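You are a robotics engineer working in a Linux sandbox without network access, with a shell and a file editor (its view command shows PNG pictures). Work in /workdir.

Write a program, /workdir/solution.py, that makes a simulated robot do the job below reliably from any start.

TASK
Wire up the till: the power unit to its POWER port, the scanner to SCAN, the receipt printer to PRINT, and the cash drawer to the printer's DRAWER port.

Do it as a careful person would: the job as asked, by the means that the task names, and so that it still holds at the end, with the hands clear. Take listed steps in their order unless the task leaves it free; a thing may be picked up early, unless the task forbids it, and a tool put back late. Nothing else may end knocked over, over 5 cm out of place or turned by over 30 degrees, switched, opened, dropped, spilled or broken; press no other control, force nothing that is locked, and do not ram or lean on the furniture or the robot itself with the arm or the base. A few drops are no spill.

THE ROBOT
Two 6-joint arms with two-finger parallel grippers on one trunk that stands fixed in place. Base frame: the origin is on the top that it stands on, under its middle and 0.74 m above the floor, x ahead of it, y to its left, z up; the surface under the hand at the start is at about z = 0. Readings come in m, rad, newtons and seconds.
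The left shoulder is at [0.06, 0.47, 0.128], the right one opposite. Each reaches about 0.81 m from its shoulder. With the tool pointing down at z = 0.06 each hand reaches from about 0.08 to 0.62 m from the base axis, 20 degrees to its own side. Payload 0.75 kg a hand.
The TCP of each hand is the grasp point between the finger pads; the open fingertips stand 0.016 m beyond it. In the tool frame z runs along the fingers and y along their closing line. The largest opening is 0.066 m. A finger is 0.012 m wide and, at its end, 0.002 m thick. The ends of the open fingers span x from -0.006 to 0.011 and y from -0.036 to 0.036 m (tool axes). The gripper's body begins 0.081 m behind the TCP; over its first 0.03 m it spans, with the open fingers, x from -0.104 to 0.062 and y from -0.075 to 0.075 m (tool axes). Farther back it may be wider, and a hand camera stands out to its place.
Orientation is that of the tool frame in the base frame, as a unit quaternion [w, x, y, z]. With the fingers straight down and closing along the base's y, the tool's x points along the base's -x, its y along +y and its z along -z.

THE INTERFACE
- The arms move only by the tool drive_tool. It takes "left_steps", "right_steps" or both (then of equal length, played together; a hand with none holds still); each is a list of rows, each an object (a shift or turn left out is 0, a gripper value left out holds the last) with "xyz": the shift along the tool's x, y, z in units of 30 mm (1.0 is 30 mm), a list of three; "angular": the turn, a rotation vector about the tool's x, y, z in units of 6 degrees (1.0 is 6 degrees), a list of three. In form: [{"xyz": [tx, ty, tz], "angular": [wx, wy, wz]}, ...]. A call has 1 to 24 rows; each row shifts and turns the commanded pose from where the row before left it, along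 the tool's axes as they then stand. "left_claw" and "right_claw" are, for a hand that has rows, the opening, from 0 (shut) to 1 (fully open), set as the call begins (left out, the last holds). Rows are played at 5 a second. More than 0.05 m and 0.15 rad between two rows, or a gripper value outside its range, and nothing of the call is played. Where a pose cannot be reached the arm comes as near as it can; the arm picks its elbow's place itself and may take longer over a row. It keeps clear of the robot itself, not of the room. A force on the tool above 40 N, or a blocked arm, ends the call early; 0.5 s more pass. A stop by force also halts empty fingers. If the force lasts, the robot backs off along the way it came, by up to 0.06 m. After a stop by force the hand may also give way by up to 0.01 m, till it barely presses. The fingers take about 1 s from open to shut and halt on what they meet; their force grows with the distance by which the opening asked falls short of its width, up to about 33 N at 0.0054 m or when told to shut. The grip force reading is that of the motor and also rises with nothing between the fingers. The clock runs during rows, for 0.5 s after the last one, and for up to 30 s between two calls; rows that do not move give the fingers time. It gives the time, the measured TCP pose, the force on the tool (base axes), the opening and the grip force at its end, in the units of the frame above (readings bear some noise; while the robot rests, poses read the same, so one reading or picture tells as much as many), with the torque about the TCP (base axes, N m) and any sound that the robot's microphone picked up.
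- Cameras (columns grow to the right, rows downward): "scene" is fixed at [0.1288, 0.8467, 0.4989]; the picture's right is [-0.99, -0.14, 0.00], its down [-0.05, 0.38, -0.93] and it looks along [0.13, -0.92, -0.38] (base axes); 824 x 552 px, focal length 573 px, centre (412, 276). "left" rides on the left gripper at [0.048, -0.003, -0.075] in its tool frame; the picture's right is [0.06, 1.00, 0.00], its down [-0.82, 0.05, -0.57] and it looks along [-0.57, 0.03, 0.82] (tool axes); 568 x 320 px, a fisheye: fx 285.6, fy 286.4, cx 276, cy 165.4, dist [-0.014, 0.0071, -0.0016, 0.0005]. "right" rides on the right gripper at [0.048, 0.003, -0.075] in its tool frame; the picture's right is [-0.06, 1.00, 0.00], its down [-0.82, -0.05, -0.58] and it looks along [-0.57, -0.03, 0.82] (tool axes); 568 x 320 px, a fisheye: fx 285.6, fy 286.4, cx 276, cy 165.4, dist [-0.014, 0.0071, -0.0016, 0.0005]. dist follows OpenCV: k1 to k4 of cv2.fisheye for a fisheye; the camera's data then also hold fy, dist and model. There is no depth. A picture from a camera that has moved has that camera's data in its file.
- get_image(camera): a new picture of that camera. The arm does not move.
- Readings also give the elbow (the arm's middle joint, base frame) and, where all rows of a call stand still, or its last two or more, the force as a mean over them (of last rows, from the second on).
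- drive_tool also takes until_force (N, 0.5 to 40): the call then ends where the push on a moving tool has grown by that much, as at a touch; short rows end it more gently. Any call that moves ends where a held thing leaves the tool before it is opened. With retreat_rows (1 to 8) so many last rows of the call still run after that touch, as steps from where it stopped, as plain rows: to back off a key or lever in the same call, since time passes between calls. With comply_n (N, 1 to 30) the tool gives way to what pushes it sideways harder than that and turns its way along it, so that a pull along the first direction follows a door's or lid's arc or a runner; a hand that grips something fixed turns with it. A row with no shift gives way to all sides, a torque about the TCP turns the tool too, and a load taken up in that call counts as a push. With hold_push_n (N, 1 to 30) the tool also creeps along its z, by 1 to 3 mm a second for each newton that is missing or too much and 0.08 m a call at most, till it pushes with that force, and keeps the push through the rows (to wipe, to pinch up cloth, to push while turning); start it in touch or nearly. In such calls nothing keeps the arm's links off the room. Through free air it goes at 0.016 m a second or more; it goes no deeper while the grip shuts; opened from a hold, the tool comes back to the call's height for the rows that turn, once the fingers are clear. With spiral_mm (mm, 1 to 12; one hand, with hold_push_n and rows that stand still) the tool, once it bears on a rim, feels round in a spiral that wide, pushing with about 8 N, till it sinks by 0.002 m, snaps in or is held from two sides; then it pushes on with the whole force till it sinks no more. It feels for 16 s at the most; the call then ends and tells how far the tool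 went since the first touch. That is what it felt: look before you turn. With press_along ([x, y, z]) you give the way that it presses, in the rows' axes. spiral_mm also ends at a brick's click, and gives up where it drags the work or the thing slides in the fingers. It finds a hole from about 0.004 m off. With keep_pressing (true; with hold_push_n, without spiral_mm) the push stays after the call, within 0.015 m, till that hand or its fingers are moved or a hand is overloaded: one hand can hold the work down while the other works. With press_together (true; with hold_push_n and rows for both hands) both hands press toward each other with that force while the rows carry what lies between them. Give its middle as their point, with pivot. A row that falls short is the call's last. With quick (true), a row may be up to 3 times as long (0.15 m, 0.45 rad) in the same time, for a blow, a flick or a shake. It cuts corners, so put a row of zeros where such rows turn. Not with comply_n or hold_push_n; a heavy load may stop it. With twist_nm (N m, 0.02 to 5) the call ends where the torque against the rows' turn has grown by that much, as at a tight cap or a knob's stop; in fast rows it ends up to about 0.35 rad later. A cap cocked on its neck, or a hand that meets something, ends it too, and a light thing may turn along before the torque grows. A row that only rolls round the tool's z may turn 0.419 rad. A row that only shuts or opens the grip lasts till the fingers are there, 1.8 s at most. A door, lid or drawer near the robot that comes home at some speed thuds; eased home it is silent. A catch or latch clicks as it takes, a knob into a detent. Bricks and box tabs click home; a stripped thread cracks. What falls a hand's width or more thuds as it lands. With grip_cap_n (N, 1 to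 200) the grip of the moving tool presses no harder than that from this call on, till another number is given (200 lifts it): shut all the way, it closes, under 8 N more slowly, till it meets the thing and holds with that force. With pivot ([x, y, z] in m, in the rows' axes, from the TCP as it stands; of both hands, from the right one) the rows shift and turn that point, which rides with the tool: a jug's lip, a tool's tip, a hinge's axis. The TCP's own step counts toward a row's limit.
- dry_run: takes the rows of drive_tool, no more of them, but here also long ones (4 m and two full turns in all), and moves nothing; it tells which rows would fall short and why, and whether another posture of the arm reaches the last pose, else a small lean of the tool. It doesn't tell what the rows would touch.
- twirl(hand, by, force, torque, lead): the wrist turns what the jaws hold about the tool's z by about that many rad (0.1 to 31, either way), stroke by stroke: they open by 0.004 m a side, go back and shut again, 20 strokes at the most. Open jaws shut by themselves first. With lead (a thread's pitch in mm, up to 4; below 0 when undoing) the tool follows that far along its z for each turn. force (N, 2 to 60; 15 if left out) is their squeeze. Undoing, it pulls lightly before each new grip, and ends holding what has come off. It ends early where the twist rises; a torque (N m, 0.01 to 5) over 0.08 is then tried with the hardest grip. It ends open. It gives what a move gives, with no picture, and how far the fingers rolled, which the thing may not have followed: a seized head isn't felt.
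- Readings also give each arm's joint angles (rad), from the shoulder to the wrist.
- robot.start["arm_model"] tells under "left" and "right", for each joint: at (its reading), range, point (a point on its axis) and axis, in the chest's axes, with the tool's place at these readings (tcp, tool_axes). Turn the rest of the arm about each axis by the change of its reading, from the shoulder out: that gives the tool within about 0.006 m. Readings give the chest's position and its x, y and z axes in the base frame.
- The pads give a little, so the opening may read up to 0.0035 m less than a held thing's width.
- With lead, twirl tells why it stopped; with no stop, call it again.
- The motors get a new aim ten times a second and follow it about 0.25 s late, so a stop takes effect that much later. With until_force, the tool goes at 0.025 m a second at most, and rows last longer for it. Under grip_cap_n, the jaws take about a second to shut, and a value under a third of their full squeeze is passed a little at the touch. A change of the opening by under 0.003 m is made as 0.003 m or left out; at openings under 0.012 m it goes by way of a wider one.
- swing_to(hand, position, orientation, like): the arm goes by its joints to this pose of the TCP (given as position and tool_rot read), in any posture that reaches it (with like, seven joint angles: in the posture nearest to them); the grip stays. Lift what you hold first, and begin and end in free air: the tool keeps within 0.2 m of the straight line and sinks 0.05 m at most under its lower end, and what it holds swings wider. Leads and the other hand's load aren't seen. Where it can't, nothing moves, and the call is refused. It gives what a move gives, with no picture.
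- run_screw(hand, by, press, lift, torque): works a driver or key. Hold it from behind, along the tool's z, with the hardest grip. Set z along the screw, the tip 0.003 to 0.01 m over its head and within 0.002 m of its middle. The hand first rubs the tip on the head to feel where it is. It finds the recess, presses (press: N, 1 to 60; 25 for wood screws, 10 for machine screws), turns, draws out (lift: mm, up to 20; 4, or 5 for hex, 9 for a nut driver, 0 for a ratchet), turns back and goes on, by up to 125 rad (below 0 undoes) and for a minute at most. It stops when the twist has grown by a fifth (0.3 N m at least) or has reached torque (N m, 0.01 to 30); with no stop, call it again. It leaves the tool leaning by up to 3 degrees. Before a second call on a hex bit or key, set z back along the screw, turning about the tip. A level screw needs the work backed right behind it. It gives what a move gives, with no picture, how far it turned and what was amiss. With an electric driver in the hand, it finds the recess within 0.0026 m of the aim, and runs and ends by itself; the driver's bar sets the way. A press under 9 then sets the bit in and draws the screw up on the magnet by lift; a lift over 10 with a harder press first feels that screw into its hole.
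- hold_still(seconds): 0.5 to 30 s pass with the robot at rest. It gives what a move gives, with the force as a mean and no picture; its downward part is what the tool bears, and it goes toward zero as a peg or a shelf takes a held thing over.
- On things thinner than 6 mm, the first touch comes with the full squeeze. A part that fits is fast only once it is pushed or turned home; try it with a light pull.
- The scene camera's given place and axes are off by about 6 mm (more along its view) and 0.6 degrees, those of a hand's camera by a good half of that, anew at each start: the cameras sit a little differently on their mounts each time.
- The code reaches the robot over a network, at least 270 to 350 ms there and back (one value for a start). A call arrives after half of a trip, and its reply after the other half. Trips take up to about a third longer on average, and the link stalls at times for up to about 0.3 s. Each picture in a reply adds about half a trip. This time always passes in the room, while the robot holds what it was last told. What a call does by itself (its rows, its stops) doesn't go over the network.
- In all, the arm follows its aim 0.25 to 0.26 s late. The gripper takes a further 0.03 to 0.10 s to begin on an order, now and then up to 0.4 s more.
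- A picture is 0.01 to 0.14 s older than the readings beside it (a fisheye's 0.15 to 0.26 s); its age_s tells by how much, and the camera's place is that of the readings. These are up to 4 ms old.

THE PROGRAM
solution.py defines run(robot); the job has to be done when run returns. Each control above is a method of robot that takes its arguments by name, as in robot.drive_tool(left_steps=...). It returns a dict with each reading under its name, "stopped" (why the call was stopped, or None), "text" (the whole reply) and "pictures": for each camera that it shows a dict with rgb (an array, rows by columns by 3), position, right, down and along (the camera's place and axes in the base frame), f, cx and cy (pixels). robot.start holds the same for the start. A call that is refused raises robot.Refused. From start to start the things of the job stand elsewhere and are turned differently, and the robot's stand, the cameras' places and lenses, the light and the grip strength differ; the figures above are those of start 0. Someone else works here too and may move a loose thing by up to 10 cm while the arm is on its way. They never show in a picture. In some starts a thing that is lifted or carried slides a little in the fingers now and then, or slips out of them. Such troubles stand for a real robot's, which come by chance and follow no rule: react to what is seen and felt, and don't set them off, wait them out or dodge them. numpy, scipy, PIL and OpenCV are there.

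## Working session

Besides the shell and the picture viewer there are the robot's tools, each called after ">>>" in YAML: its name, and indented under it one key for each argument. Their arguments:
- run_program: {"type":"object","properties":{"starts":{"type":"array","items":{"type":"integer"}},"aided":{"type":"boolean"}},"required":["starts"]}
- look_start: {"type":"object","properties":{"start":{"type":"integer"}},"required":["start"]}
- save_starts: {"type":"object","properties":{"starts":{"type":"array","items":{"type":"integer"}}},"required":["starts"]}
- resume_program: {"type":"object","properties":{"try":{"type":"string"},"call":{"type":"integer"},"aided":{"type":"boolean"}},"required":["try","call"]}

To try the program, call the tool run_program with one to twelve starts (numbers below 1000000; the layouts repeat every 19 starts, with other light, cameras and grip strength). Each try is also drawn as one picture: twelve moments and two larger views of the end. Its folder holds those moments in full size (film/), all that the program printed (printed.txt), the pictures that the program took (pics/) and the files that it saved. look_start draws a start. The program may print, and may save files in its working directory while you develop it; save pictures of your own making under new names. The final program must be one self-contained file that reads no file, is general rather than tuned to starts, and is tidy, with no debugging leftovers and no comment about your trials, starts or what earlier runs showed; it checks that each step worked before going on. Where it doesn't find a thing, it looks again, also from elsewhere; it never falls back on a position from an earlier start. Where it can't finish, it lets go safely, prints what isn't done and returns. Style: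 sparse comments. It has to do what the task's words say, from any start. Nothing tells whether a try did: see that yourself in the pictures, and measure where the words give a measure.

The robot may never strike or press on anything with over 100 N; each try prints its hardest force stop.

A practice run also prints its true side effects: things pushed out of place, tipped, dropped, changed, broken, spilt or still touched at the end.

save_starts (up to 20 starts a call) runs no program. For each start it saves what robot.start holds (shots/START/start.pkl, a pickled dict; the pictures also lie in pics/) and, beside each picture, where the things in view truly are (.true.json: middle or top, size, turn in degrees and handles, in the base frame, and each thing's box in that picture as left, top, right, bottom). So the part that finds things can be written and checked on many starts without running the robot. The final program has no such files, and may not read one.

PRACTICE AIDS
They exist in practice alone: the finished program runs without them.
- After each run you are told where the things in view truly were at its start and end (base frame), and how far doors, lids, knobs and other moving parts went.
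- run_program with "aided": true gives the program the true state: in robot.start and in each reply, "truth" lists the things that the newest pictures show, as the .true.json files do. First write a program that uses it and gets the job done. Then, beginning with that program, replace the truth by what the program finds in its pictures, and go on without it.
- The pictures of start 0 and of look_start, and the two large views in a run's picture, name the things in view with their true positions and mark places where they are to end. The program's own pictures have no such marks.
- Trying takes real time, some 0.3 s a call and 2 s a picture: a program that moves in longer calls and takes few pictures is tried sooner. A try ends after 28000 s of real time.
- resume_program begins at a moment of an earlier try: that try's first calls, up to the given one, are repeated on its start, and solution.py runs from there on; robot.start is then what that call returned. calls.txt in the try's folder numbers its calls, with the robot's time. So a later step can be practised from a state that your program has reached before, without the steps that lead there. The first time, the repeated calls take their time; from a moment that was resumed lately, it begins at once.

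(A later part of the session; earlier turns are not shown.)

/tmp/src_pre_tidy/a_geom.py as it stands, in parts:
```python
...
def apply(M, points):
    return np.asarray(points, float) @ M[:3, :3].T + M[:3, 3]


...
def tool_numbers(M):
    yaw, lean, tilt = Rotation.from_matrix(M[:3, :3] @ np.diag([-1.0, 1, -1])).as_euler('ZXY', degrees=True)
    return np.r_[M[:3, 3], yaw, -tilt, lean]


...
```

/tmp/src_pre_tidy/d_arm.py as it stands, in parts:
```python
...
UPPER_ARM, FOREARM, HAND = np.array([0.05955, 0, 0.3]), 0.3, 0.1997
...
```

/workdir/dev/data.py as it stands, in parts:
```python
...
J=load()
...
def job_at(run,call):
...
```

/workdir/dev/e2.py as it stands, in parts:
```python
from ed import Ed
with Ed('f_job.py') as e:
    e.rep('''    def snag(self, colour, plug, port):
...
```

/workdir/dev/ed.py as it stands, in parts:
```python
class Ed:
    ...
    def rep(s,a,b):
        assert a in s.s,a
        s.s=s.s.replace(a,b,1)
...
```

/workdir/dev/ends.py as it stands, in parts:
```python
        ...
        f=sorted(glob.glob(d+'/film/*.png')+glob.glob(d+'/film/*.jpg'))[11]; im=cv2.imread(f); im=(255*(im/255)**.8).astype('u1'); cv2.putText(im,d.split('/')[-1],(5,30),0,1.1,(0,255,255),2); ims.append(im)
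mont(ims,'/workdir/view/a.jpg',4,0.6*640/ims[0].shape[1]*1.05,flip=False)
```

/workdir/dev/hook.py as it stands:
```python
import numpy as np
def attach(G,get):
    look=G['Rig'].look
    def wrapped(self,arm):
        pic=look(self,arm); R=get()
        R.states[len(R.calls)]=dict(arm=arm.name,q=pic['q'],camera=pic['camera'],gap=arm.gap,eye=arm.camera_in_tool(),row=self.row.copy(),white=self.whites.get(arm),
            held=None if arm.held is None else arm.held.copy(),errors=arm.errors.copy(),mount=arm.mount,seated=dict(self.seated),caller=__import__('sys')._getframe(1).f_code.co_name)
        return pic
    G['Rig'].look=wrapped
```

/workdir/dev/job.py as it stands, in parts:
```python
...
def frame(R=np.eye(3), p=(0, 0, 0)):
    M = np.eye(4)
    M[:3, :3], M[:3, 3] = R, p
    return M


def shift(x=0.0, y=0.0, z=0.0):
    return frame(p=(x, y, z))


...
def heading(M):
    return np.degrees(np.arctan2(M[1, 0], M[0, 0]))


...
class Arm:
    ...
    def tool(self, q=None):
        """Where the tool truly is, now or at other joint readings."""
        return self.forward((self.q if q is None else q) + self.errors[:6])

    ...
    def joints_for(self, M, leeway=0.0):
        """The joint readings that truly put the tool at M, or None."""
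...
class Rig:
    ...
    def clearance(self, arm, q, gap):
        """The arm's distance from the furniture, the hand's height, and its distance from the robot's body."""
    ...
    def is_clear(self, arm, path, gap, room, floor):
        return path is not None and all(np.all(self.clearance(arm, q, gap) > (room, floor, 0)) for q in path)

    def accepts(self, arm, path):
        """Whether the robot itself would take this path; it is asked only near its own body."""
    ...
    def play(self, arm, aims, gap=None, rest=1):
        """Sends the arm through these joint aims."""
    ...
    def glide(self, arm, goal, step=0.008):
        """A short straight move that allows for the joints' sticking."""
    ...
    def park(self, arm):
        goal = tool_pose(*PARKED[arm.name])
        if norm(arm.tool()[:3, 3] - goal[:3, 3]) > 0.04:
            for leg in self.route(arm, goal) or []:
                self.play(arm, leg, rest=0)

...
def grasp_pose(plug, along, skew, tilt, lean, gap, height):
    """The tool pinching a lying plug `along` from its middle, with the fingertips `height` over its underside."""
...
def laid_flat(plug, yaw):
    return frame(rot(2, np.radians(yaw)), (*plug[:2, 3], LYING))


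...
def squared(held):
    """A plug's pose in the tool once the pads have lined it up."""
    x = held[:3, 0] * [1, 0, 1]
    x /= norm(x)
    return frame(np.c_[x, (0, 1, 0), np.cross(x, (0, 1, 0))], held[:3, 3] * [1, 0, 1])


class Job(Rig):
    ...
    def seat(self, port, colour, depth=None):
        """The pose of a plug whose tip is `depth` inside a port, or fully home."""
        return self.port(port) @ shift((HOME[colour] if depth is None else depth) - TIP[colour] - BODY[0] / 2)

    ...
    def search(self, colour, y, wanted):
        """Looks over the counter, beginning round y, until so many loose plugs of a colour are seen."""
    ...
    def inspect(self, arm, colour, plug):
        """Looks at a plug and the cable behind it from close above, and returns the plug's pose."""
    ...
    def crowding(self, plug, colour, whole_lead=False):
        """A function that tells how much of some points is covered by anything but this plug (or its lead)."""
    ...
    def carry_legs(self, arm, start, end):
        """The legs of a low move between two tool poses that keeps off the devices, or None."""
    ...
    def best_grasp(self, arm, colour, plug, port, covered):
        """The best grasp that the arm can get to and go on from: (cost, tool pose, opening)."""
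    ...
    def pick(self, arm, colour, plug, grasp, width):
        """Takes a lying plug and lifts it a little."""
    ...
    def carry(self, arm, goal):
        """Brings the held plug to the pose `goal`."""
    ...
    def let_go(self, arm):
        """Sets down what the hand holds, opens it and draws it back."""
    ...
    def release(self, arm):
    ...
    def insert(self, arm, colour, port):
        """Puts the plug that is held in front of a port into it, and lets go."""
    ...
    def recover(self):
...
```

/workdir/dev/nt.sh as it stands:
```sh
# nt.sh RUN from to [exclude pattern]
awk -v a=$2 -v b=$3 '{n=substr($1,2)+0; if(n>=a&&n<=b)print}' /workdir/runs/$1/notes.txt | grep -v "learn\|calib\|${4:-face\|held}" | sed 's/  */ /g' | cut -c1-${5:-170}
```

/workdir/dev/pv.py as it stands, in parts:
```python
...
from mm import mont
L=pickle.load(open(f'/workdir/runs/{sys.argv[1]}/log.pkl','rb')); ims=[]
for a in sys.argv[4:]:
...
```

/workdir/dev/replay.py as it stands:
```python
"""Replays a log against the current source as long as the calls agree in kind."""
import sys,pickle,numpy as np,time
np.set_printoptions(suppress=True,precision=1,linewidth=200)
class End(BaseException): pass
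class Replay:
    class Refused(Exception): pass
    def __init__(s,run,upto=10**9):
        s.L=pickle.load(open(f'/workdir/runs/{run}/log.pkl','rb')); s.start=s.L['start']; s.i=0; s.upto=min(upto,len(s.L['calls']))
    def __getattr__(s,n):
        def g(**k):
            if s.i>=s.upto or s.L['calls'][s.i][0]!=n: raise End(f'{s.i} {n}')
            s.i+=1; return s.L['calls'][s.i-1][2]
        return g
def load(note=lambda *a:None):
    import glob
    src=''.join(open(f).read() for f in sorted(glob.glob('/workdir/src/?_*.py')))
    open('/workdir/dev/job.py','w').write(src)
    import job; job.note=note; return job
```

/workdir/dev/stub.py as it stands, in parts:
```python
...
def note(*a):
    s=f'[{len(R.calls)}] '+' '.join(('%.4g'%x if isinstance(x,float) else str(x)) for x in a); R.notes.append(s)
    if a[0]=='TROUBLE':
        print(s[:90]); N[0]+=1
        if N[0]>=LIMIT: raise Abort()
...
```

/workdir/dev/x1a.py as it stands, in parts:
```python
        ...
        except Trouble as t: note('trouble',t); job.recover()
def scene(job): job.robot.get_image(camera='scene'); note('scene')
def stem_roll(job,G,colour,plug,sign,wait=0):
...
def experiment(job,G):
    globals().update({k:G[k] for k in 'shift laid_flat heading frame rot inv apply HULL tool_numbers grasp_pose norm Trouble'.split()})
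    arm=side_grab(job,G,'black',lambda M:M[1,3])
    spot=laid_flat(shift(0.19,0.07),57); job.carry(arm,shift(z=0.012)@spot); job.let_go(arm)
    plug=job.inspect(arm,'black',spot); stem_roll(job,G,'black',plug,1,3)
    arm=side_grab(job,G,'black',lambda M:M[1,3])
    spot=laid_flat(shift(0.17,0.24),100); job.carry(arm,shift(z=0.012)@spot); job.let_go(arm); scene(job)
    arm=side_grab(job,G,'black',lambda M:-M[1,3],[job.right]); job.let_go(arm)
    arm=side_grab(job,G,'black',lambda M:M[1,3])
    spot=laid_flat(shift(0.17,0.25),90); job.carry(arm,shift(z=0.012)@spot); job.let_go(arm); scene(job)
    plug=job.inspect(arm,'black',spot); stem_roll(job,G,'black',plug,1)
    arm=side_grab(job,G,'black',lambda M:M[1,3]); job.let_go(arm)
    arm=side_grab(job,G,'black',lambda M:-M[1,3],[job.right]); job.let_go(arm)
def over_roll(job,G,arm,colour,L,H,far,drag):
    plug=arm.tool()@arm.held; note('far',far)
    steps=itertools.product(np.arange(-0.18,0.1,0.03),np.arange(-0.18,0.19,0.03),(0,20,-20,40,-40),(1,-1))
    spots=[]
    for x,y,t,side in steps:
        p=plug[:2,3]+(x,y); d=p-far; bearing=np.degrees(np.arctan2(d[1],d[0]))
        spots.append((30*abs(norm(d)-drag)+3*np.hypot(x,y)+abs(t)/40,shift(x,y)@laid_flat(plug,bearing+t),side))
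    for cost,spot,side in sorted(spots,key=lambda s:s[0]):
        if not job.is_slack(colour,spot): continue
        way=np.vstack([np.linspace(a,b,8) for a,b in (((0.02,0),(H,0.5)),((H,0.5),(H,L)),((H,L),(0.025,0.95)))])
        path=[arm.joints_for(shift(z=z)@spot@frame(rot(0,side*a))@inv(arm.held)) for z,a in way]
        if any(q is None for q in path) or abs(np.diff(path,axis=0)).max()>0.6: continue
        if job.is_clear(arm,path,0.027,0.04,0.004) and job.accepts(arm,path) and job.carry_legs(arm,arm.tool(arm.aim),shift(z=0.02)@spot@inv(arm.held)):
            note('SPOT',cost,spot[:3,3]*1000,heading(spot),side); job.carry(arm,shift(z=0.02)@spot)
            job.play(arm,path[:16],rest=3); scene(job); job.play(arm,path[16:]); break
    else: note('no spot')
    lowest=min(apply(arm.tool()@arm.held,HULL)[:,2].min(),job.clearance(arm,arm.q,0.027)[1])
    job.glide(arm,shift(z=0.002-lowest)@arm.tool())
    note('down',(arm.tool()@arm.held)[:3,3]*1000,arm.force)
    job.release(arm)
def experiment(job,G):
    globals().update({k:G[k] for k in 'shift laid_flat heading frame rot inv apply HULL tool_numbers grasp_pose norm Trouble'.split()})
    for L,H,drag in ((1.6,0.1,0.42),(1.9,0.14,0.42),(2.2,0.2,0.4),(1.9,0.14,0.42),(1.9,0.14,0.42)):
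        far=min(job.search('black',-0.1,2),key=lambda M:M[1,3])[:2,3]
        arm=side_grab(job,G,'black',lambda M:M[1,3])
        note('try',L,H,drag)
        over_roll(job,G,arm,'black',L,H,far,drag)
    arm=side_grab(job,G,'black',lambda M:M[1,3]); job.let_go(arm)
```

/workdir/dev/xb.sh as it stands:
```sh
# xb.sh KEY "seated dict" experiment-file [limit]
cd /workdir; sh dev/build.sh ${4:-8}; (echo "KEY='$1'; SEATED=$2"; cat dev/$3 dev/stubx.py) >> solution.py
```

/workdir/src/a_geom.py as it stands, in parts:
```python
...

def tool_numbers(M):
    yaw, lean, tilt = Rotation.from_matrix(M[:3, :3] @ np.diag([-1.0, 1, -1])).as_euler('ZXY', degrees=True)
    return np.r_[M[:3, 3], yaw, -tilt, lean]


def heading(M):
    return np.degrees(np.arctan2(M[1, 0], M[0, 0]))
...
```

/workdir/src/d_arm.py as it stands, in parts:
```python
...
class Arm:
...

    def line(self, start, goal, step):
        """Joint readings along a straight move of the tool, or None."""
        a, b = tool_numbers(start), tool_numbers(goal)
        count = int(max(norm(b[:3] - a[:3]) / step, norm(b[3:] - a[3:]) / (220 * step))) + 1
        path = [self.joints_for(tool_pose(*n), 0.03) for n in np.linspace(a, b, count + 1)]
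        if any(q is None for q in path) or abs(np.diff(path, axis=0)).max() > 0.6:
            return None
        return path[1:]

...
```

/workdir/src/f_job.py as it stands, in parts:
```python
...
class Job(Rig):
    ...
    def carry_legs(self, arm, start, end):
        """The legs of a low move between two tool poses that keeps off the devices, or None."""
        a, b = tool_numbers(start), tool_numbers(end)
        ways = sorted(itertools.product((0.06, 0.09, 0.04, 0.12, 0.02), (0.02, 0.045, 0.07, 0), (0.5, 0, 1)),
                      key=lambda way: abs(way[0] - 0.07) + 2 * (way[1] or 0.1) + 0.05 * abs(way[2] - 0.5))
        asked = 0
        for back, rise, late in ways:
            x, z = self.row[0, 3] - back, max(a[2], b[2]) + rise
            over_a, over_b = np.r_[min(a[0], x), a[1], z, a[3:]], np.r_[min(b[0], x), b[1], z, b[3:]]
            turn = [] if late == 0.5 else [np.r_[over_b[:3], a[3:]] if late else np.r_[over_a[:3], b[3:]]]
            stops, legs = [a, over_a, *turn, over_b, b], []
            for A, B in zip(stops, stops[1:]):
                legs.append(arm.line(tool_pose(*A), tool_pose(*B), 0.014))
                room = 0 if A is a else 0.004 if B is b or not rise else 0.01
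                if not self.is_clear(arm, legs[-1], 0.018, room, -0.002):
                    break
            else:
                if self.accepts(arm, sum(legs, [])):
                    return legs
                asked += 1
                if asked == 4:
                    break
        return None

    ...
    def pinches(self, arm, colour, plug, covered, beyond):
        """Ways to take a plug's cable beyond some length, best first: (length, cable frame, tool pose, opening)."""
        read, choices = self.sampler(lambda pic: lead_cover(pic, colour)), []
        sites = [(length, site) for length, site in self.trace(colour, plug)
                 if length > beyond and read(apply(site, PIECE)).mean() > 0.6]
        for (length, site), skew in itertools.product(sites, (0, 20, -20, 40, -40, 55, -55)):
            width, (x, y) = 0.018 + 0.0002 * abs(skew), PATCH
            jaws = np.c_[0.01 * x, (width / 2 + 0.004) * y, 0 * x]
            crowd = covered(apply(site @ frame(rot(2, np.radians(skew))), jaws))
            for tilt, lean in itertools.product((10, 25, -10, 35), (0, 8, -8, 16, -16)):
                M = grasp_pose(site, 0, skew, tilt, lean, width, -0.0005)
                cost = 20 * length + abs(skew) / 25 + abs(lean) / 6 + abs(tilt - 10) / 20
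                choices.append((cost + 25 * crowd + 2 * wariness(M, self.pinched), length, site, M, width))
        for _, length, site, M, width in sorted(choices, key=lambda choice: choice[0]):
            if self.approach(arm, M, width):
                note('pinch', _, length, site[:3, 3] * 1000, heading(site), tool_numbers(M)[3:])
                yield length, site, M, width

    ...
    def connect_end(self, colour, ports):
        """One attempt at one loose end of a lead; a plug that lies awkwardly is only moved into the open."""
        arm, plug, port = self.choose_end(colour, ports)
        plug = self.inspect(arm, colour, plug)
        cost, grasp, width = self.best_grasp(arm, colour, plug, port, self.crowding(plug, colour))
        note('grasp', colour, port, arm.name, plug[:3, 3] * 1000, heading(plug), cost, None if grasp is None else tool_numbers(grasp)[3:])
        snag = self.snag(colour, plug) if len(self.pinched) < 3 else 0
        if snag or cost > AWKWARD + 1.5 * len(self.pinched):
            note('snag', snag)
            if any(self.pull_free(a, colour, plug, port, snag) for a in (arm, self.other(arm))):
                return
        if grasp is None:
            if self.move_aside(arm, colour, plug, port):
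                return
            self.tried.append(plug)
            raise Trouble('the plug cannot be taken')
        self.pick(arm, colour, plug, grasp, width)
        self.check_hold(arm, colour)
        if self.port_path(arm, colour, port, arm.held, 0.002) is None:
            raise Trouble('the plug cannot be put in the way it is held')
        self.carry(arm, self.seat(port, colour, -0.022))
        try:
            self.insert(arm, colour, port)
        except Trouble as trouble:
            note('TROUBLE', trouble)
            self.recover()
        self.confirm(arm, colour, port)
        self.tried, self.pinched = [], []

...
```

```bash
cd /workdir/dev && cat data.py; cat > /tmp/r1.py <<'EOF'
import sys; sys.path.insert(0,'/workdir/dev')
from data import *
import numpy as np, itertools
job=job_at('040_start189',27)
job=job[0] if isinstance(job,tuple) else job
g=J if isinstance(J,dict) else J.__dict__
globals().update({k:g[k] for k in 'shift laid_flat heading frame rot inv apply grasp_pose norm squared'.split()})
P=laid_flat(shift(),0)
for tilt in (20,):
  held=squared(inv(grasp_pose(P,-0.003,0,tilt,0,0.027,0.002))@P)
  for arm in job.arms:
   for hd in (0,30,60,90,120,-30,-60,-90):
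    for side in (1,-1):
      out=[]
      for x in (0.1,0.16,0.22,0.28):
        row=''
        for y in np.arange(-0.36,0.37,0.06):
            spot=laid_flat(shift(x,y),hd); best='.'
            for ch,L,H in (('a',0.95,0.04),('b',1.3,0.1),('c',1.6,0.12),('d',1.9,0.16),('e',2.2,0.22)):
                way=np.vstack([np.linspace(a,b,6) for a,b in (((0.02,0),(H,0.5)),((H,0.5),(H,L)),((H,L),(0.025,0.95)))])
                path=[arm.joints_for(shift(z=z)@spot@frame(rot(0,side*a))@inv(held)) for z,a in way]
                if any(q is None for q in path) or abs(np.diff(path,axis=0)).max()>0.8: break
                if not job.is_clear(arm,path,0.027,0.03,0.004): break
                best=ch
            row+=best
        out.append(row)
      if any(c!='.' for r in out for c in r): print(arm.name[0],'hd %4d'%hd,'side %2d'%side,' | '.join(out))
EOF
python3 /tmp/r1.py
```

```text
import sys,os,pickle,glob; sys.path.insert(0,'/workdir/dev')
from replay import *
import hook,cv2
J=load()
def states(run):
    L=pickle.load(open(f'/workdir/runs/{run}/log.pkl','rb'))
    if 'states' not in L:
        from log import Log
        t=open(f'/workdir/runs/{run}/solution.py').read(); G0={}; exec(t[:t.index('\nimport sys,time')],G0)
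        G={'note':lambda *a:None}; exec(G0['SOURCE'],G); R=Log(Replay(run)); hook.attach(G,lambda:R)
        try: G['run'](R)
        except End as e: print('end',e)
        L['states']=R.states; pickle.dump(L,open(f'/workdir/runs/{run}/log.pkl','wb'))
    return L
def picture(L,i):
    s=L['states'][i]; r=L['calls'][i-1][2]; pic=dict(r['pictures'][s['arm']]); pic.update(camera=s['camera'],q=s['q'])
    pic['gray']=pic['rgb'][...,:2].astype('f4').mean(-1); pic['free']=1-J.finger_mask(pic,s['eye'],s['gap'])
    w=s['white'] if s['white'] is not None else np.percentile(pic['rgb'],85,axis=(0,1))
    pic['balanced']=J.blur(pic['rgb']*(170/w).astype('f4'),0.6); pic['truth']=r.get('truth'); return pic,s
def draw(pic,Ms,scale=3,centre=None,half=70):
    im=np.clip(pic['balanced'][...,::-1],0,255).astype('u1'); im=(255*(im/255)**.6).astype('u1'); im=cv2.resize(im,None,fx=scale,fy=scale,interpolation=cv2.INTER_CUBIC)
    for M,c in Ms:
        _,uv,_=J.plug_outline(pic,J.inv(pic['camera'])@M)
        for p in uv: cv2.circle(im,tuple(((p+.5)*scale).astype(int).tolist()),1,c,-1)
    if centre is not None:
        u=(J.project(pic,J.apply(J.inv(pic['camera']),centre))+.5)*scale
        im=cv2.getRectSubPix(im,(2*half*scale,2*half*scale),tuple(map(float,u)))
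    return im[::-1,::-1].copy()
class Fake:
    class Refused(Exception): pass
    def __init__(s,st): s.start=st
    def dry_run(s,**k): return {'text':''}
def job_at(run,call):
    L=states(run); job=J.Job(Fake(L['start']))
    r=next(c[2] for c in L['calls'][:call][::-1] if c[0]=='drive_tool')
    for a in job.arms: a.read(r); a.aim=a.q.copy()
    for i,s in L['states'].items():
        if i>call: break
        a=getattr(job,s['arm']); a.errors=s['errors']; a.held=s['held']; job.row=s['row']; job.seated=s['seated']
        if s['held'] is not None: job.pictures=[]
        elif s['caller']=='scan': job.pictures.append(picture(L,i)[0])
    job.pictures=job.pictures[-4:]
    for pic in job.pictures: pic['plugs']={c:J.find_plugs(pic,c,job.row[0,3]-.003) for c in J.TIP}
    return job,LTraceback (most recent call last):
  File "/tmp/r1.py", line 4, in <module>
    job=job_at('040_start189',27)
  File "/workdir/dev/data.py", line 34, in job_at
    L=states(run); job=J.Job(Fake(L['start']))
                       ~~~~~^^^^^^^^^^^^^^^^^^
  File "/workdir/dev/job.py", line 978, in __init__
    super().__init__(robot)
    ~~~~~~~~~~~~~~~~^^^^^^^
  File "/workdir/dev/job.py", line 716, in __init__
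    self.left, self.right = self.arms = Arm('left', robot.start), Arm('right', robot.start)
                                                                  ~~~^^^^^^^^^^^^^^^^^^^^^^
  File "/workdir/dev/job.py", line 594, in __init__
    self.mount = inv(self.forward(self.q)) @ camera_pose(start['pictures'][name])
                                                         ~~~~~~~~~~~~~~~~~^^^^^^
KeyError: 'right'
```

```bash
cd /workdir/dev && sed -i "s/job_at('040_start189',27)/job_at('035_start151',60)/" /tmp/r1.py && sed -i "s/^g=J if/job.seated=dict(OUT='red',POWER='red',SCANNER='blue',SCAN='blue')\ng=J if/" /tmp/r1.py && python3 /tmp/r1.py
```

```text
l hd    0 side  1 ........aabb. | ........aabb. | ........aabcc | ........aabcc
l hd    0 side -1 ............. | ............. | ............. | ..........eeb
l hd   30 side  1 ........aaab. | .........aab. | .........aabb | .............
l hd   60 side  1 ........aabb. | ........aaabb | ............. | .............
l hd   90 side  1 ...........c. | .......aabbaa | ............. | .............
l hd  120 side  1 ............. | ............b | ............. | .............
l hd  120 side -1 ........aab.. | .......a..... | ............. | .............
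l hd  -30 side  1 .........ab.. | ......aabbcc. | ......abcccdd | ......acccddd
l hd  -30 side -1 ............. | ....cbbceeda. | ....ddeeeeedb | .............
l hd  -60 side  1 ........cccd. | .....a.adddd. | .....eeeeddda | .....eeeeeeed
l hd  -60 side -1 ...deeeeeed.. | ....eeeeeedd. | .....b..a.... | .............
l hd  -90 side  1 ........edd.. | ...aaaeeeeda. | ....eeeeeeec. | ....deeeeee..
l hd  -90 side -1 ....deeedddd. | ....bbbbaaab. | ............. | .............
r hd    0 side  1 ............. | ............. | ............. | ..a..........
r hd    0 side -1 ..aaa........ | ..baa........ | ..baa........ | .bbaa........
r hd   30 side  1 ............. | ....acbbc.... | ...aceedd.... | .............
r hd   30 side -1 ...a......... | ...bbaa...... | ..ccbba...... | .acccba......
r hd   60 side  1 ....beeeed... | ...adeeee.... | ......aa..... | .............
r hd   60 side -1 ...cc........ | ...dda.a..... | ...ddeee..... | ..aeeeee.....
r hd   90 side  1 ...bddeed.... | ...baaabb.... | ............. | .............
r hd   90 side -1 ...ad........ | ...aeeeaaa... | ...aeeeee.... | ...beeeed....
r hd  120 side  1 ...bbbba..... | ..aaaaa...... | ............. | .............
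r hd  120 side -1 ....be..a.... | ....aeeee.... | ......bcd.... | .......ab....
r hd  -30 side -1 .baa......... | .aaa......... | .aaa......... | .............
r hd  -60 side -1 .baaa........ | .aaa......... | ............. | .............
r hd  -90 side -1 ............. | abaaaa....... | ............. | .............
```

```bash
cd /workdir/dev && sed -i "s/arm=side_grab(job,G,'black',lambda M:M\[1,3\])$/arm=side_grab(job,G,'black',lambda M:M[1,3],[job.right])/" x4.py && sed -i "s/((1.6,0.1,0.42),(1.9,0.14,0.42),(2.2,0.2,0.4),(1.9,0.14,0.42),(1.9,0.14,0.42))/((1.6,0.1,0.41),(1.9,0.14,0.41),(2.2,0.2,0.39),(1.9,0.14,0.41),(2.2,0.2,0.39))/" x4.py && grep -n side_grab x4.py && cat x2.py x3.py x4.py > x1a.py; sh xb.sh 189 "dict(OUT='red',POWER='red',SCANNER='blue',SCAN='blue')" x1a.py
```

```text
25:        arm=side_grab(job,G,'black',lambda M:M[1,3],[job.right])
28:    arm=side_grab(job,G,'black',lambda M:M[1,3]); job.let_go(arm)
```

>>> resume_program:
  try: "036_start189"
  call: 237

```text
start 189: the program ran to its end; ended at 833 s after 186 calls; force stops 0; side effects: none; picture: runs/041_start189/film.png
truly, at the start (base frame, m): red lead middle [0.306, 0.09, 0.004]; red plug middle [0.287, 0.311, 0.008], turned -6.0 degrees; red plug middle [0.354, -0.129, 0.008], turned -176.0 degrees; yellow lead middle [0.361, -0.259, 0.003]; yellow plug middle [0.358, -0.033, 0.008], turned 1.0 degrees; yellow plug middle [0.364, -0.485, 0.008], turned -179.0 degrees; blue lead middle [0.324, 0.097, 0.003]; blue plug middle [0.347, 0.317, 0.008], turned 0.0 degrees; blue plug middle [0.31, -0.124, 0.008], turned -171.0 degrees; black lead middle [0.321, -0.13, 0.004]; black plug middle [0.346, 0.093, 0.008], turned -6.0 degrees; black plug middle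 [0.295, -0.353, 0.008], turned 172.0 degrees
truly, at the end (base frame, m): red lead middle [0.267, 0.249, 0.014]; red plug middle [0.366, 0.385, 0.032], turned -90.0 degrees; red plug middle [0.367, 0.145, 0.032], turned -89.0 degrees; yellow lead middle [0.365, -0.259, 0.003]; yellow plug middle [0.359, -0.033, 0.008], turned 2.0 degrees; yellow plug middle [0.364, -0.485, 0.008], turned -180.0 degrees; blue lead middle [0.257, 0.158, 0.013]; blue plug middle [0.367, 0.27, 0.032], turned -90.0 degrees; blue plug middle [0.367, 0.075, 0.032], turned -90.0 degrees; black lead middle [0.266, -0.281, 0.005]; black plug middle [0.22, -0.064, 0.008], turned -175.0 degrees; black plug middle [0.337, -0.492, 0.008], turned 18.0 degrees
```

```bash
cd /workdir/dev && sh nt.sh 041_start189 0 900 'face\|held\|tip\|press\|descent\|hover' 150
```

```text
[26] gap 0.0138
[27] GRAB [253.1 65.7 8.4] 57.34 SIDE
[27] try 1.6 0.1 0.41
[27] far [ 0.3 -0.3]
[28] SPOT 0.3258 [254.2 124.7 7.5] 101.3 -1
[34] scene
[36] down [257.6 117.5 13.9] [ 1.1 3.7 -2.1]
[55] gap 0.0159
[56] GRAB [252.7 117.8 7.6] 89.85 FLAT
[56] try 1.9 0.14 0.41
[56] far [ 0.3 -0.3]
[57] SPOT 0.3504 [252.7 87.5 7.5] 101.5 -1
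[63] scene
[65] down [254.6 79.6 14.5] [ 0.7 0.7 -1.5]
[85] gap 0.0138
[86] GRAB [241. 70.6 10.7] 110.3 SIDE
[86] try 2.2 0.2 0.39
[86] far [ 0.3 -0.4]
[86] SPOT 0.2636 [240.6 12.1 7.5] 105 -1
[92] scene
[94] down [238. 5.2 14.3] [-1.2 -0.5 -3.4]
[120] gap 0.0159
[121] GRAB [231.6 7.2 7.3] 136.3 FLAT
[121] try 1.9 0.14 0.41
[121] far [ 0.3 -0.4]
[121] SPOT 0.105 [231.3 6.1 7.5] 104.3 -1
[127] scene
[129] down [230.5 -0.8 17.9] [-1.1 0.3 -3.4]
[154] gap 0.0138
[155] GRAB [226.2 0.8 8.2] 102.3 SIDE
[155] try 2.2 0.2 0.39
[155] far [ 0.3 -0.4]
[155] SPOT 0.1927 [225.2 -59.4 7.5] 106.2 -1
[161] scene
[163] down [225. -65.2 18.7] [-0.3 -2.7 -0.1]
[182] gap 0.0159
[183] GRAB [223.3 -62.3 6. ] 95.14 FLAT
```

```bash
cd /workdir/dev && cat > x5.py <<'EOF'
def experiment(job,G):
    globals().update({k:G[k] for k in 'shift laid_flat heading frame rot inv apply HULL tool_numbers grasp_pose norm Trouble'.split()})
    far=job.seat(ANCHOR,COLOUR)[:2,3]
    def side_grab():
        plug=job.search(COLOUR,far[1]+0.1,1)[0]; arm=job.right if ARM=='r' else job.left
        plug=job.inspect(arm,COLOUR,plug)
        cost,grasp,width=job.best_grasp(arm,COLOUR,plug,None,job.crowding(plug,COLOUR))
        job.pick(arm,COLOUR,plug,grasp,width); job.tried=[]
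        note('GRAB',plug[:3,3]*1000,heading(plug),arm.gap,'FLAT' if arm.gap>0.015 else 'SIDE'); return arm
    scene(job)
    for L,H,drag,sides in PLAN:
        try:
            arm=side_grab()
            if arm.gap>0.015: job.let_go(arm); break
            note('try',L,H,drag)
            over_roll(job,G,arm,COLOUR,L,H,far,drag,sides); job.park(arm); scene(job)
        except Trouble as t: note('trouble',t); job.recover()
EOF
sed -i 's/def over_roll(job,G,arm,colour,L,H,far,drag):/def over_roll(job,G,arm,colour,L,H,far,drag,sides=(1,-1)):/; s/(0,20,-20,40,-40),(1,-1))/(0,20,-20,40,-40,60,-60),sides)/; s/np.arange(-0.18,0.1,0.03),np.arange(-0.18,0.19,0.03)/np.arange(-0.18,0.19,0.03),np.arange(-0.24,0.25,0.03)/' x4.py
(cat x2.py x3.py x4.py x5.py; echo "ANCHOR,COLOUR,ARM='LOCK','yellow','r'; PLAN=[(1.9,0.12,0.36,(-1,)),(1.9,0.12,0.36,(1,)),(1.9,0.12,0.37,(-1,)),(1.9,0.12,0.37,(1,)),(1.9,0.12,0.37,(1,))]") > x1a.py; sh xb.sh 189 "dict(OUT='red',POWER='red',SCANNER='blue',SCAN='blue',LOCK='yellow')" x1a.py
```

```text
(no output)
```

>>> resume_program:
  try: "036_start189"
  call: 745

```text
start 189: the program ran to its end; ended at 1804 s after 263 calls; force stops 0; side effects: none; picture: runs/042_start189/film.png
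truly, at the start (base frame, m): red lead middle [0.306, 0.09, 0.004]; red plug middle [0.287, 0.311, 0.008], turned -6.0 degrees; red plug middle [0.354, -0.129, 0.008], turned -176.0 degrees; yellow lead middle [0.361, -0.259, 0.003]; yellow plug middle [0.358, -0.033, 0.008], turned 1.0 degrees; yellow plug middle [0.364, -0.485, 0.008], turned -179.0 degrees; blue lead middle [0.324, 0.097, 0.003]; blue plug middle [0.347, 0.317, 0.008], turned 0.0 degrees; blue plug middle [0.31, -0.124, 0.008], turned -171.0 degrees; black lead middle [0.321, -0.13, 0.004]; black plug middle [0.346, 0.093, 0.008], turned -6.0 degrees; black plug middle [0.295, -0.353, 0.008], turned 172.0 degrees
truly, at the end (base frame, m): red lead middle [0.267, 0.249, 0.014]; red plug middle [0.366, 0.385, 0.032], turned -90.0 degrees; red plug middle [0.367, 0.145, 0.032], turned -89.0 degrees; yellow lead middle [0.336, -0.219, 0.009]; yellow plug middle [0.217, -0.163, 0.009], turned 150.0 degrees; yellow plug middle [0.369, -0.3, 0.033], turned -89.0 degrees; blue lead middle [0.256, 0.161, 0.015]; blue plug middle [0.367, 0.27, 0.032], turned -89.0 degrees; blue plug middle [0.367, 0.075, 0.032], turned -89.0 degrees; black lead middle [0.173, -0.163, 0.005]; black plug middle [0.18, 0.008, 0.009], turned -121.0 degrees; black plug middle [0.335, -0.283, 0.011], turned -102.0 degrees; front fence middle [0.338, 0.594, 0.029], turned 0.0 degrees; lane divider middle [0.368, 0.642, 0.038], turned -90.0 degrees; fittings block middle [0.338, 0.642, 0.01], turned -90.0 degrees; lane divider middle [0.368, 0.69, 0.038], turned -90.0 degrees
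```

```bash
cd /workdir/dev && sh nt.sh 042_start189 0 900 'face\|held\|tip\|press\|descent\|hover' 150
```

```text
[6] scene
[23] gap 0.0138
[24] GRAB [ 229.3 -172.8 6.9] -168.1 0.0138 SIDE
[24] try 1.9 0.12 0.36
[24] far [ 0.4 -0.3]
[88] no spot
[89] down [ 227.3 -171.1 11. ] [0.1 0.7 1.5]
[94] scene
[110] gap 0.0138
[111] GRAB [ 227.6 -171.4 6.3] -170.1 0.0138 SIDE
[111] try 1.9 0.12 0.36
[111] far [ 0.4 -0.3]
[113] no spot
[114] down [ 225. -171. 11.4] [0.7 1. 1.4]
[119] scene
[135] gap 0.0138
[136] GRAB [ 225.4 -169.7 6.1] -168.5 0.0138 SIDE
[136] try 1.9 0.12 0.37
[136] far [ 0.4 -0.3]
[204] no spot
[205] down [ 223.3 -167.9 9.3] [ 0.6 -0.1 1.1]
[210] scene
[226] gap 0.0138
[227] GRAB [ 223.5 -167.6 6.2] -171.1 0.0138 SIDE
[227] try 1.9 0.12 0.37
[227] far [ 0.4 -0.3]
[230] no spot
[231] down [ 221.8 -166.8 10.5] [ 0.6 -0.3 1.5]
[236] scene
[252] gap 0.0138
[253] GRAB [ 222.1 -166.2 5.9] -171.7 0.0138 SIDE
[253] try 1.9 0.12 0.37
[253] far [ 0.4 -0.3]
[257] no spot
[258] down [ 220.8 -164.5 10.2] [0.3 0.7 2.3]
[263] scene
```

```bash
cd /workdir/dev && grep -n "tool_numbers" ../src/*.py | cut -c1-140; cat > /tmp/fix2.py <<'EOF'
from ed import Ed
with Ed('d_arm.py') as e:
    e.rep('''    def line(self, start, goal, step):
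        """Joint readings along a straight move of the tool, or None."""
        a, b = tool_numbers(start), tool_numbers(goal)
''','''    def numbers(self, M):
        """The arguments of tool_pose for M, with the yaw counted the way the wrist turns."""
        yaw, lean, tilt = Rotation.from_matrix(M[:3, :3] @ np.diag([-1.0, 1, -1])).as_euler('ZXY', degrees=True)
        x, y, _ = apply(M, (0, 0, -HAND)) - self.shoulder
        return np.r_[M[:3, 3], yaw + 360 * round((np.degrees(np.arctan2(y, x)) - yaw) / 360), -tilt, lean]

    def line(self, start, goal, step):
        """Joint readings along a straight move of the tool, or None."""
        a, b = self.numbers(start), self.numbers(goal)
''')
with Ed('f_job.py') as e:
    e.rep("a, b = tool_numbers(start), tool_numbers(end)","a, b = arm.numbers(start), arm.numbers(end)")
    e.rep("tool_numbers(M)[3:]","arm.numbers(M)[3:]")
    e.rep("tool_numbers(grasp)[3:]","arm.numbers(grasp)[3:]")
with Ed('a_geom.py') as e:
    e.rep('''def tool_numbers(M):
    yaw, lean, tilt = Rotation.from_matrix(M[:3, :3] @ np.diag([-1.0, 1, -1])).as_euler('ZXY', degrees=True)
    return np.r_[M[:3, 3], yaw, -tilt, lean]


''','')
EOF
PYTHONPATH=. python3 /tmp/fix2.py; sed -i 's/ tool_numbers//' x?.py; grep -n tool_numbers ../src/*.py x[2-5].py
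(cat x2.py x3.py x4.py x5.py; echo "ANCHOR,COLOUR,ARM='LOCK','yellow','r'; PLAN=[(1.9,0.12,0.36,(-1,)),(1.9,0.12,0.36,(1,)),(1.9,0.12,0.37,(-1,)),(1.9,0.12,0.37,(1,)),(1.9,0.12,0.37,(1,))]") > x1a.py; sh xb.sh 189 "dict(OUT='red',POWER='red',SCANNER='blue',SCAN='blue',LOCK='yellow')" x1a.py
```

```text
../src/a_geom.py:49:def tool_numbers(M):
../src/d_arm.py:96:        a, b = tool_numbers(start), tool_numbers(goal)
../src/f_job.py:177:        a, b = tool_numbers(start), tool_numbers(end)
../src/f_job.py:249:                note('pinch', _, length, site[:3, 3] * 1000, heading(site), tool_numbers(M)[3:])
../src/f_job.py:590:        note('grasp', colour, port, arm.name, plug[:3, 3] * 1000, heading(plug), cost, None if grasp is None else tool_n
```

>>> resume_program:
  try: "036_start189"
  call: 745

```text
start 189: the program ran to its end; ended at 1759 s after 166 calls; force stops 0; side effects: none; picture: runs/043_start189/film.png
truly, at the start (base frame, m): red lead middle [0.306, 0.09, 0.004]; red plug middle [0.287, 0.311, 0.008], turned -6.0 degrees; red plug middle [0.354, -0.129, 0.008], turned -176.0 degrees; yellow lead middle [0.361, -0.259, 0.003]; yellow plug middle [0.358, -0.033, 0.008], turned 1.0 degrees; yellow plug middle [0.364, -0.485, 0.008], turned -179.0 degrees; blue lead middle [0.324, 0.097, 0.003]; blue plug middle [0.347, 0.317, 0.008], turned 0.0 degrees; blue plug middle [0.31, -0.124, 0.008], turned -171.0 degrees; black lead middle [0.321, -0.13, 0.004]; black plug middle [0.346, 0.093, 0.008], turned -6.0 degrees; black plug middle [0.295, -0.353, 0.008], turned 172.0 degrees
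truly, at the end (base frame, m): red lead middle [0.267, 0.249, 0.014]; red plug middle [0.366, 0.385, 0.032], turned -90.0 degrees; red plug middle [0.367, 0.145, 0.032], turned -89.0 degrees; yellow lead middle [0.242, -0.188, 0.008]; yellow plug middle [0.069, -0.085, 0.011], turned -25.0 degrees; yellow plug middle [0.369, -0.3, 0.032], turned -89.0 degrees; blue lead middle [0.256, 0.161, 0.015]; blue plug middle [0.367, 0.27, 0.032], turned -89.0 degrees; blue plug middle [0.367, 0.075, 0.032], turned -89.0 degrees; black lead middle [0.108, -0.161, 0.005]; black plug middle [0.142, 0.01, 0.009], turned -150.0 degrees; black plug middle [0.259, -0.272, 0.009], turned 116.0 degrees; front fence middle [0.338, 0.594, 0.029], turned 0.0 degrees; lane divider middle [0.368, 0.642, 0.038], turned -90.0 degrees; fittings block middle [0.338, 0.642, 0.01], turned -90.0 degrees; lane divider middle [0.368, 0.69, 0.038], turned -90.0 degrees
```

```bash
cd /workdir/dev && sh nt.sh $(ls ../runs | tail -1) 0 900 'face\|held\|tip\|press\|descent\|hover' 150
```

```text
[6] scene
[23] gap 0.0138
[24] GRAB [ 229.4 -172.7 6.7] -168.2 0.0138 SIDE
[24] try 1.9 0.12 0.36
[24] far [ 0.4 -0.3]
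[24] SPOT 0.7257 [258.7 39. 7.5] 109 -1
[31] scene
[33] down [258.4 30.9 14.9] [-0.5 -0.1 -2.5]
[39] scene
[52] gap 0.0138
[53] GRAB [264.5 35.9 7. ] 114.8 0.0138 SIDE
[53] try 1.9 0.12 0.36
[53] far [ 0.4 -0.3]
[53] SPOT 1.678 [ 84. -84.7 7.5] 103.6 1
[59] scene
[61] down [ 86. -88.3 19.1] [1.5 1. 0.3]
[65] scene
[87] gap 0.0138
[88] GRAB [ 103.7 -113. 6.6] 161.4 0.0138 SIDE
[88] try 1.9 0.12 0.37
[88] far [ 0.4 -0.3]
[89] SPOT 0.5843 [221.8 38. 7.5] 114.4 -1
[95] scene
[97] down [219.1 32.7 17. ] [-0.3 1.8 -4. ]
[103] scene
[116] gap 0.0138
[117] GRAB [226.1 33.1 7.4] 109.9 0.0138 SIDE
[117] try 1.9 0.12 0.37
[117] far [ 0.4 -0.3]
[117] SPOT 1.615 [ 74.4 -84.8 7.5] 104.5 1
[123] scene
[125] down [ 76.7 -86.7 19.1] [ 0.8 -0.2 4.6]
[129] scene
[150] gap 0.0138
[151] GRAB [ 78.6 -102.1 9. ] 154.3 0.0138 SIDE
[151] try 1.9 0.12 0.37
[151] far [ 0.4 -0.3]
[153] SPOT 1.203 [ 77.5 -72.1 7.5] 102.7 1
[160] scene
[162] down [ 79. -73.9 20.5] [0.5 0.1 1.5]
[166] scene
```

```bash
cd /workdir/dev && cat > sv.py <<'EOF'
"""sv.py run [x0 x1 y0 y1]: all scene pictures of a run, cropped"""
import pickle,cv2,numpy as np,sys
L=pickle.load(open(f'/workdir/runs/{sys.argv[1]}/log.pkl','rb')); b=list(map(int,sys.argv[2:6])) or [290,620,190,430]
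ims=[]
for i,(n,k,c) in enumerate(L['calls']):
    if n=='get_image' and k['camera']=='scene':
        im=c['pictures']['scene']['rgb'][b[2]:b[3],b[0]:b[1],::-1].copy()
        im=cv2.resize((255*(im/255)**.75).astype('u1'),(520,380),interpolation=cv2.INTER_CUBIC); cv2.putText(im,str(i+1),(5,24),0,.9,(0,255,255),2); ims.append(im)
while len(ims)%3: ims.append(ims[0]*0)
cv2.imwrite('/workdir/view/a.jpg',np.vstack([np.hstack(ims[i:i+3]) for i in range(0,len(ims),3)])); print(len(ims))
EOF
python3 sv.py 043_start189
```

```text
12
```

View /workdir/view/a.jpg

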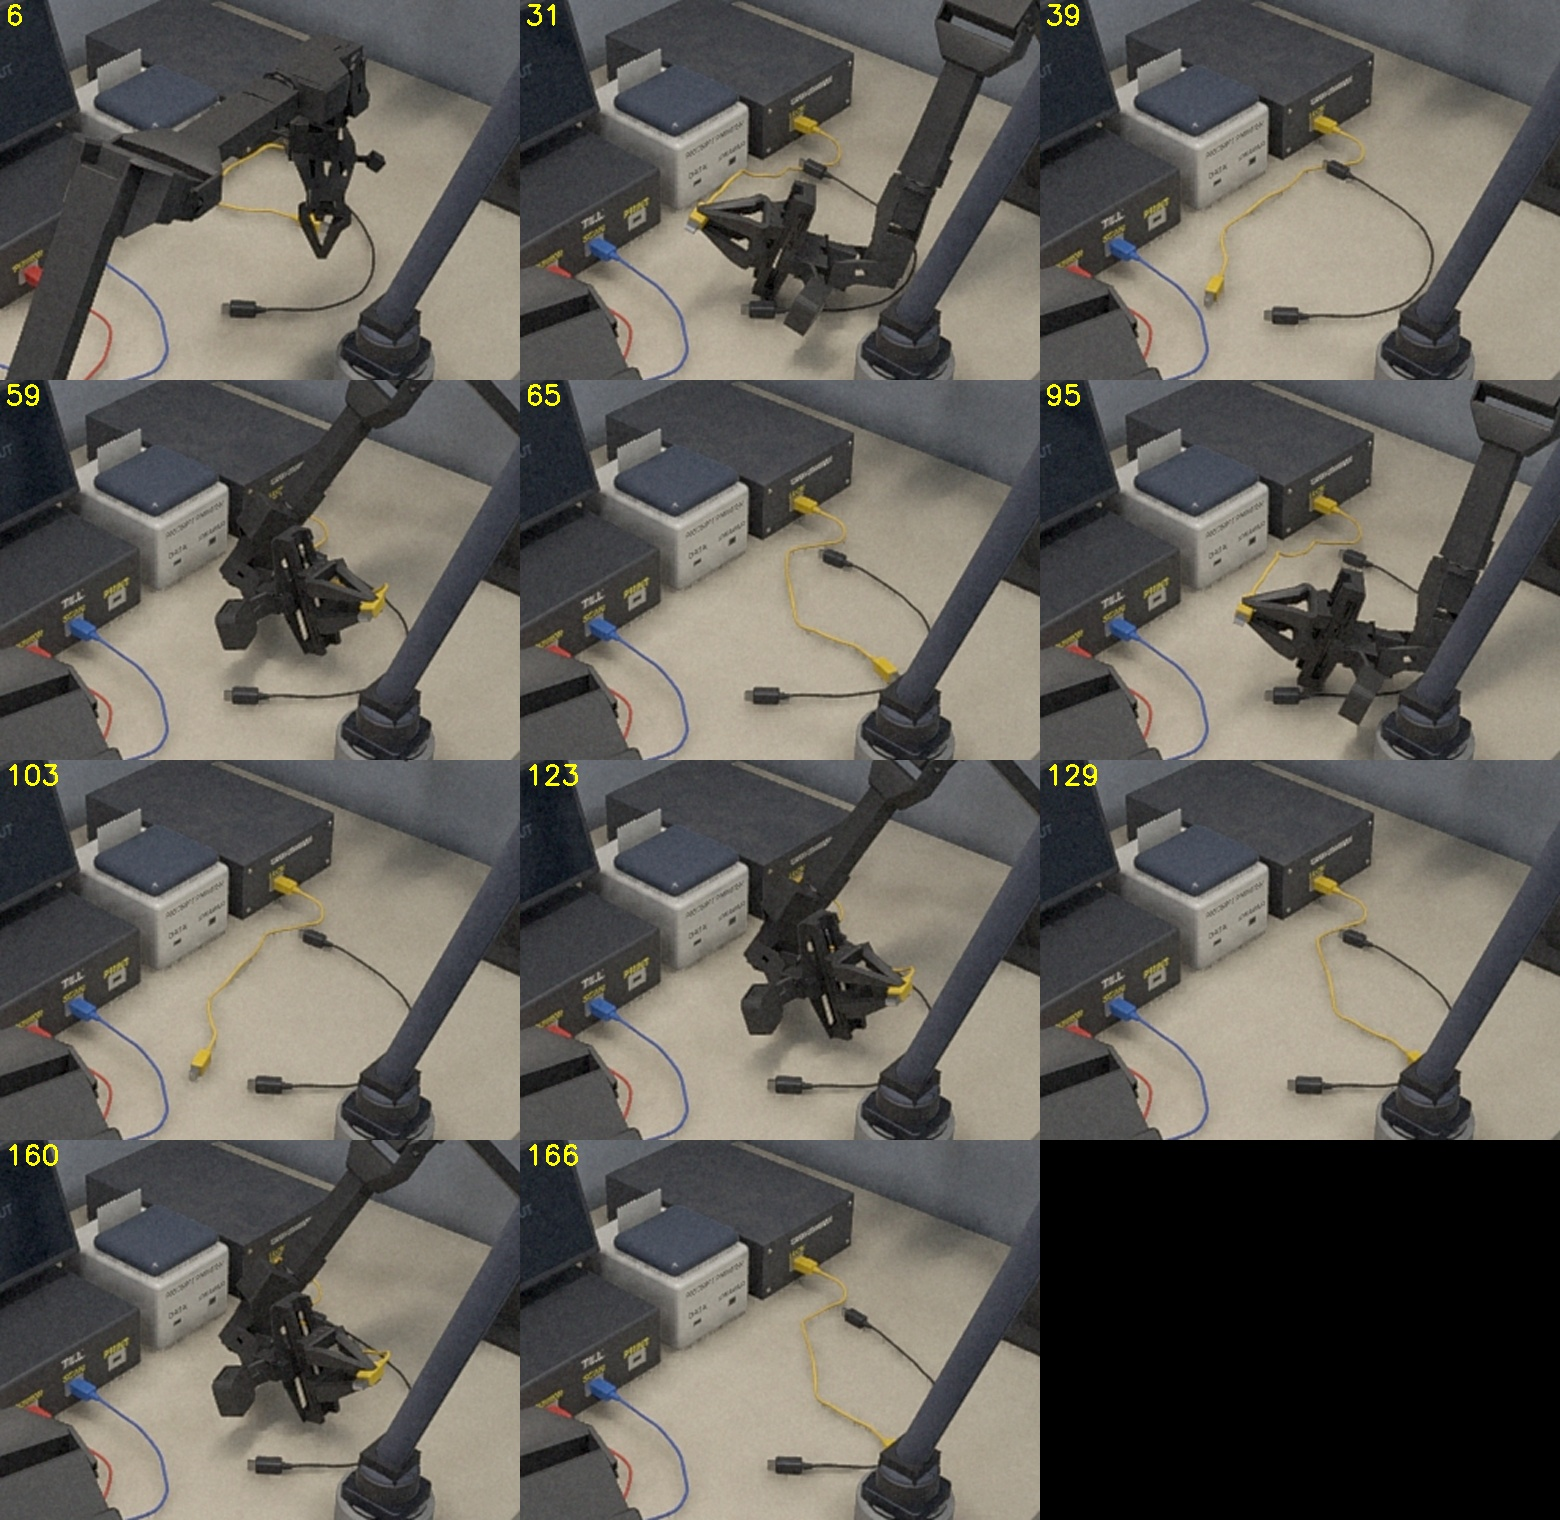

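```bash
cd /workdir/dev && cat > x6.py <<'EOF'
def over_roll(job,G,arm,colour,L,H,far,drag,sides):
    plug=arm.tool()@arm.held; root=apply(job.seat(ANCHOR,colour),(-0.03,0,0))
    spots=[]
    for b,t,side in itertools.product(range(90,271,10),(0,20,-20,40,-40,60,-60),sides):
        ray=frame(rot(2,np.radians(b)),(*root[:2],0.0075))
        def at(z,a,ray=ray,t=t): return ray@shift(np.sqrt(drag**2-(z-0.025)**2),0,z)@frame(rot(2,np.radians(t)))@shift(0.03)@frame(rot(0,a))
        spots.append((3*norm(at(0,0)[:2,3]-plug[:2,3])+abs(t)/40+abs(b-180)/50,at,side))
    for cost,at,side in sorted(spots,key=lambda s:s[0]):
        way=np.vstack([np.linspace(a,b,8) for a,b in (((0.02,0),(H,0.8)),((H,0.8),(H,L)),((H,L),(0.08,1.5)),((0.08,1.5),(0.025,0.95)))])
        path=[arm.joints_for(at(z,side*a)@inv(arm.held)) for z,a in way]
        if any(q is None for q in path) or abs(np.diff(path,axis=0)).max()>0.6: continue
        if job.is_clear(arm,path,0.027,0.04,0.004) and job.accepts(arm,path) and job.carry_legs(arm,arm.tool(arm.aim),at(0.02,0)@inv(arm.held)):
            spot=at(0,0); note('SPOT',cost,spot[:3,3]*1000,heading(spot),side); job.carry(arm,at(0.02,0))
            job.play(arm,path[:16],rest=3); note('top',arm.force); scene(job); job.play(arm,path[16:]); break
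    else: note('no spot')
    lowest=min(apply(arm.tool()@arm.held,HULL)[:,2].min(),job.clearance(arm,arm.q,0.027)[1])
    job.glide(arm,shift(z=0.002-lowest)@arm.tool())
    note('down',(arm.tool()@arm.held)[:3,3]*1000,arm.force)
    job.release(arm)
EOF
(cat x2.py x3.py x4.py x5.py x6.py; echo "ANCHOR,COLOUR,ARM='LOCK','yellow','r'; PLAN=[(1.9,0.2,0.35,(-1,)),(1.9,0.2,0.35,(1,)),(1.9,0.2,0.365,(-1,)),(1.9,0.2,0.365,(1,)),(1.9,0.2,0.365,(1,))]") > x1a.py; sh xb.sh 189 "dict(OUT='red',POWER='red',SCANNER='blue',SCAN='blue',LOCK='yellow')" x1a.py
```

```text
(no output)
```

>>> resume_program:
  try: "036_start189"
  call: 745

```text
start 189: the program ran to its end; ended at 1781 s after 194 calls; force stops 1, the hardest at 47 N; side effects: none; picture: runs/044_start189/film.png
truly, at the start (base frame, m): red lead middle [0.306, 0.09, 0.004]; red plug middle [0.287, 0.311, 0.008], turned -6.0 degrees; red plug middle [0.354, -0.129, 0.008], turned -176.0 degrees; yellow lead middle [0.361, -0.259, 0.003]; yellow plug middle [0.358, -0.033, 0.008], turned 1.0 degrees; yellow plug middle [0.364, -0.485, 0.008], turned -179.0 degrees; blue lead middle [0.324, 0.097, 0.003]; blue plug middle [0.347, 0.317, 0.008], turned 0.0 degrees; blue plug middle [0.31, -0.124, 0.008], turned -171.0 degrees; black lead middle [0.321, -0.13, 0.004]; black plug middle [0.346, 0.093, 0.008], turned -6.0 degrees; black plug middle [0.295, -0.353, 0.008], turned 172.0 degrees
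truly, at the end (base frame, m): red lead middle [0.267, 0.249, 0.014]; red plug middle [0.366, 0.385, 0.032], turned -90.0 degrees; red plug middle [0.367, 0.145, 0.032], turned -89.0 degrees; yellow lead middle [0.224, -0.181, 0.009]; yellow plug middle [0.059, -0.044, 0.009], turned 75.0 degrees; yellow plug middle [0.369, -0.299, 0.032], turned -91.0 degrees; blue lead middle [0.256, 0.161, 0.015]; blue plug middle [0.367, 0.27, 0.032], turned -89.0 degrees; blue plug middle [0.367, 0.075, 0.032], turned -89.0 degrees; black lead middle [0.126, -0.159, 0.005]; black plug middle [0.18, 0.009, 0.009], turned 161.0 degrees; black plug middle [0.26, -0.292, 0.009], turned 110.0 degrees; front fence middle [0.338, 0.594, 0.029], turned 0.0 degrees; price ticket middle [0.213, 0.66, 0.03], turned -90.0 degrees; price ticket middle [0.263, 0.66, 0.03], turned -90.0 degrees; lane divider middle [0.368, 0.642, 0.038], turned -90.0 degrees
```

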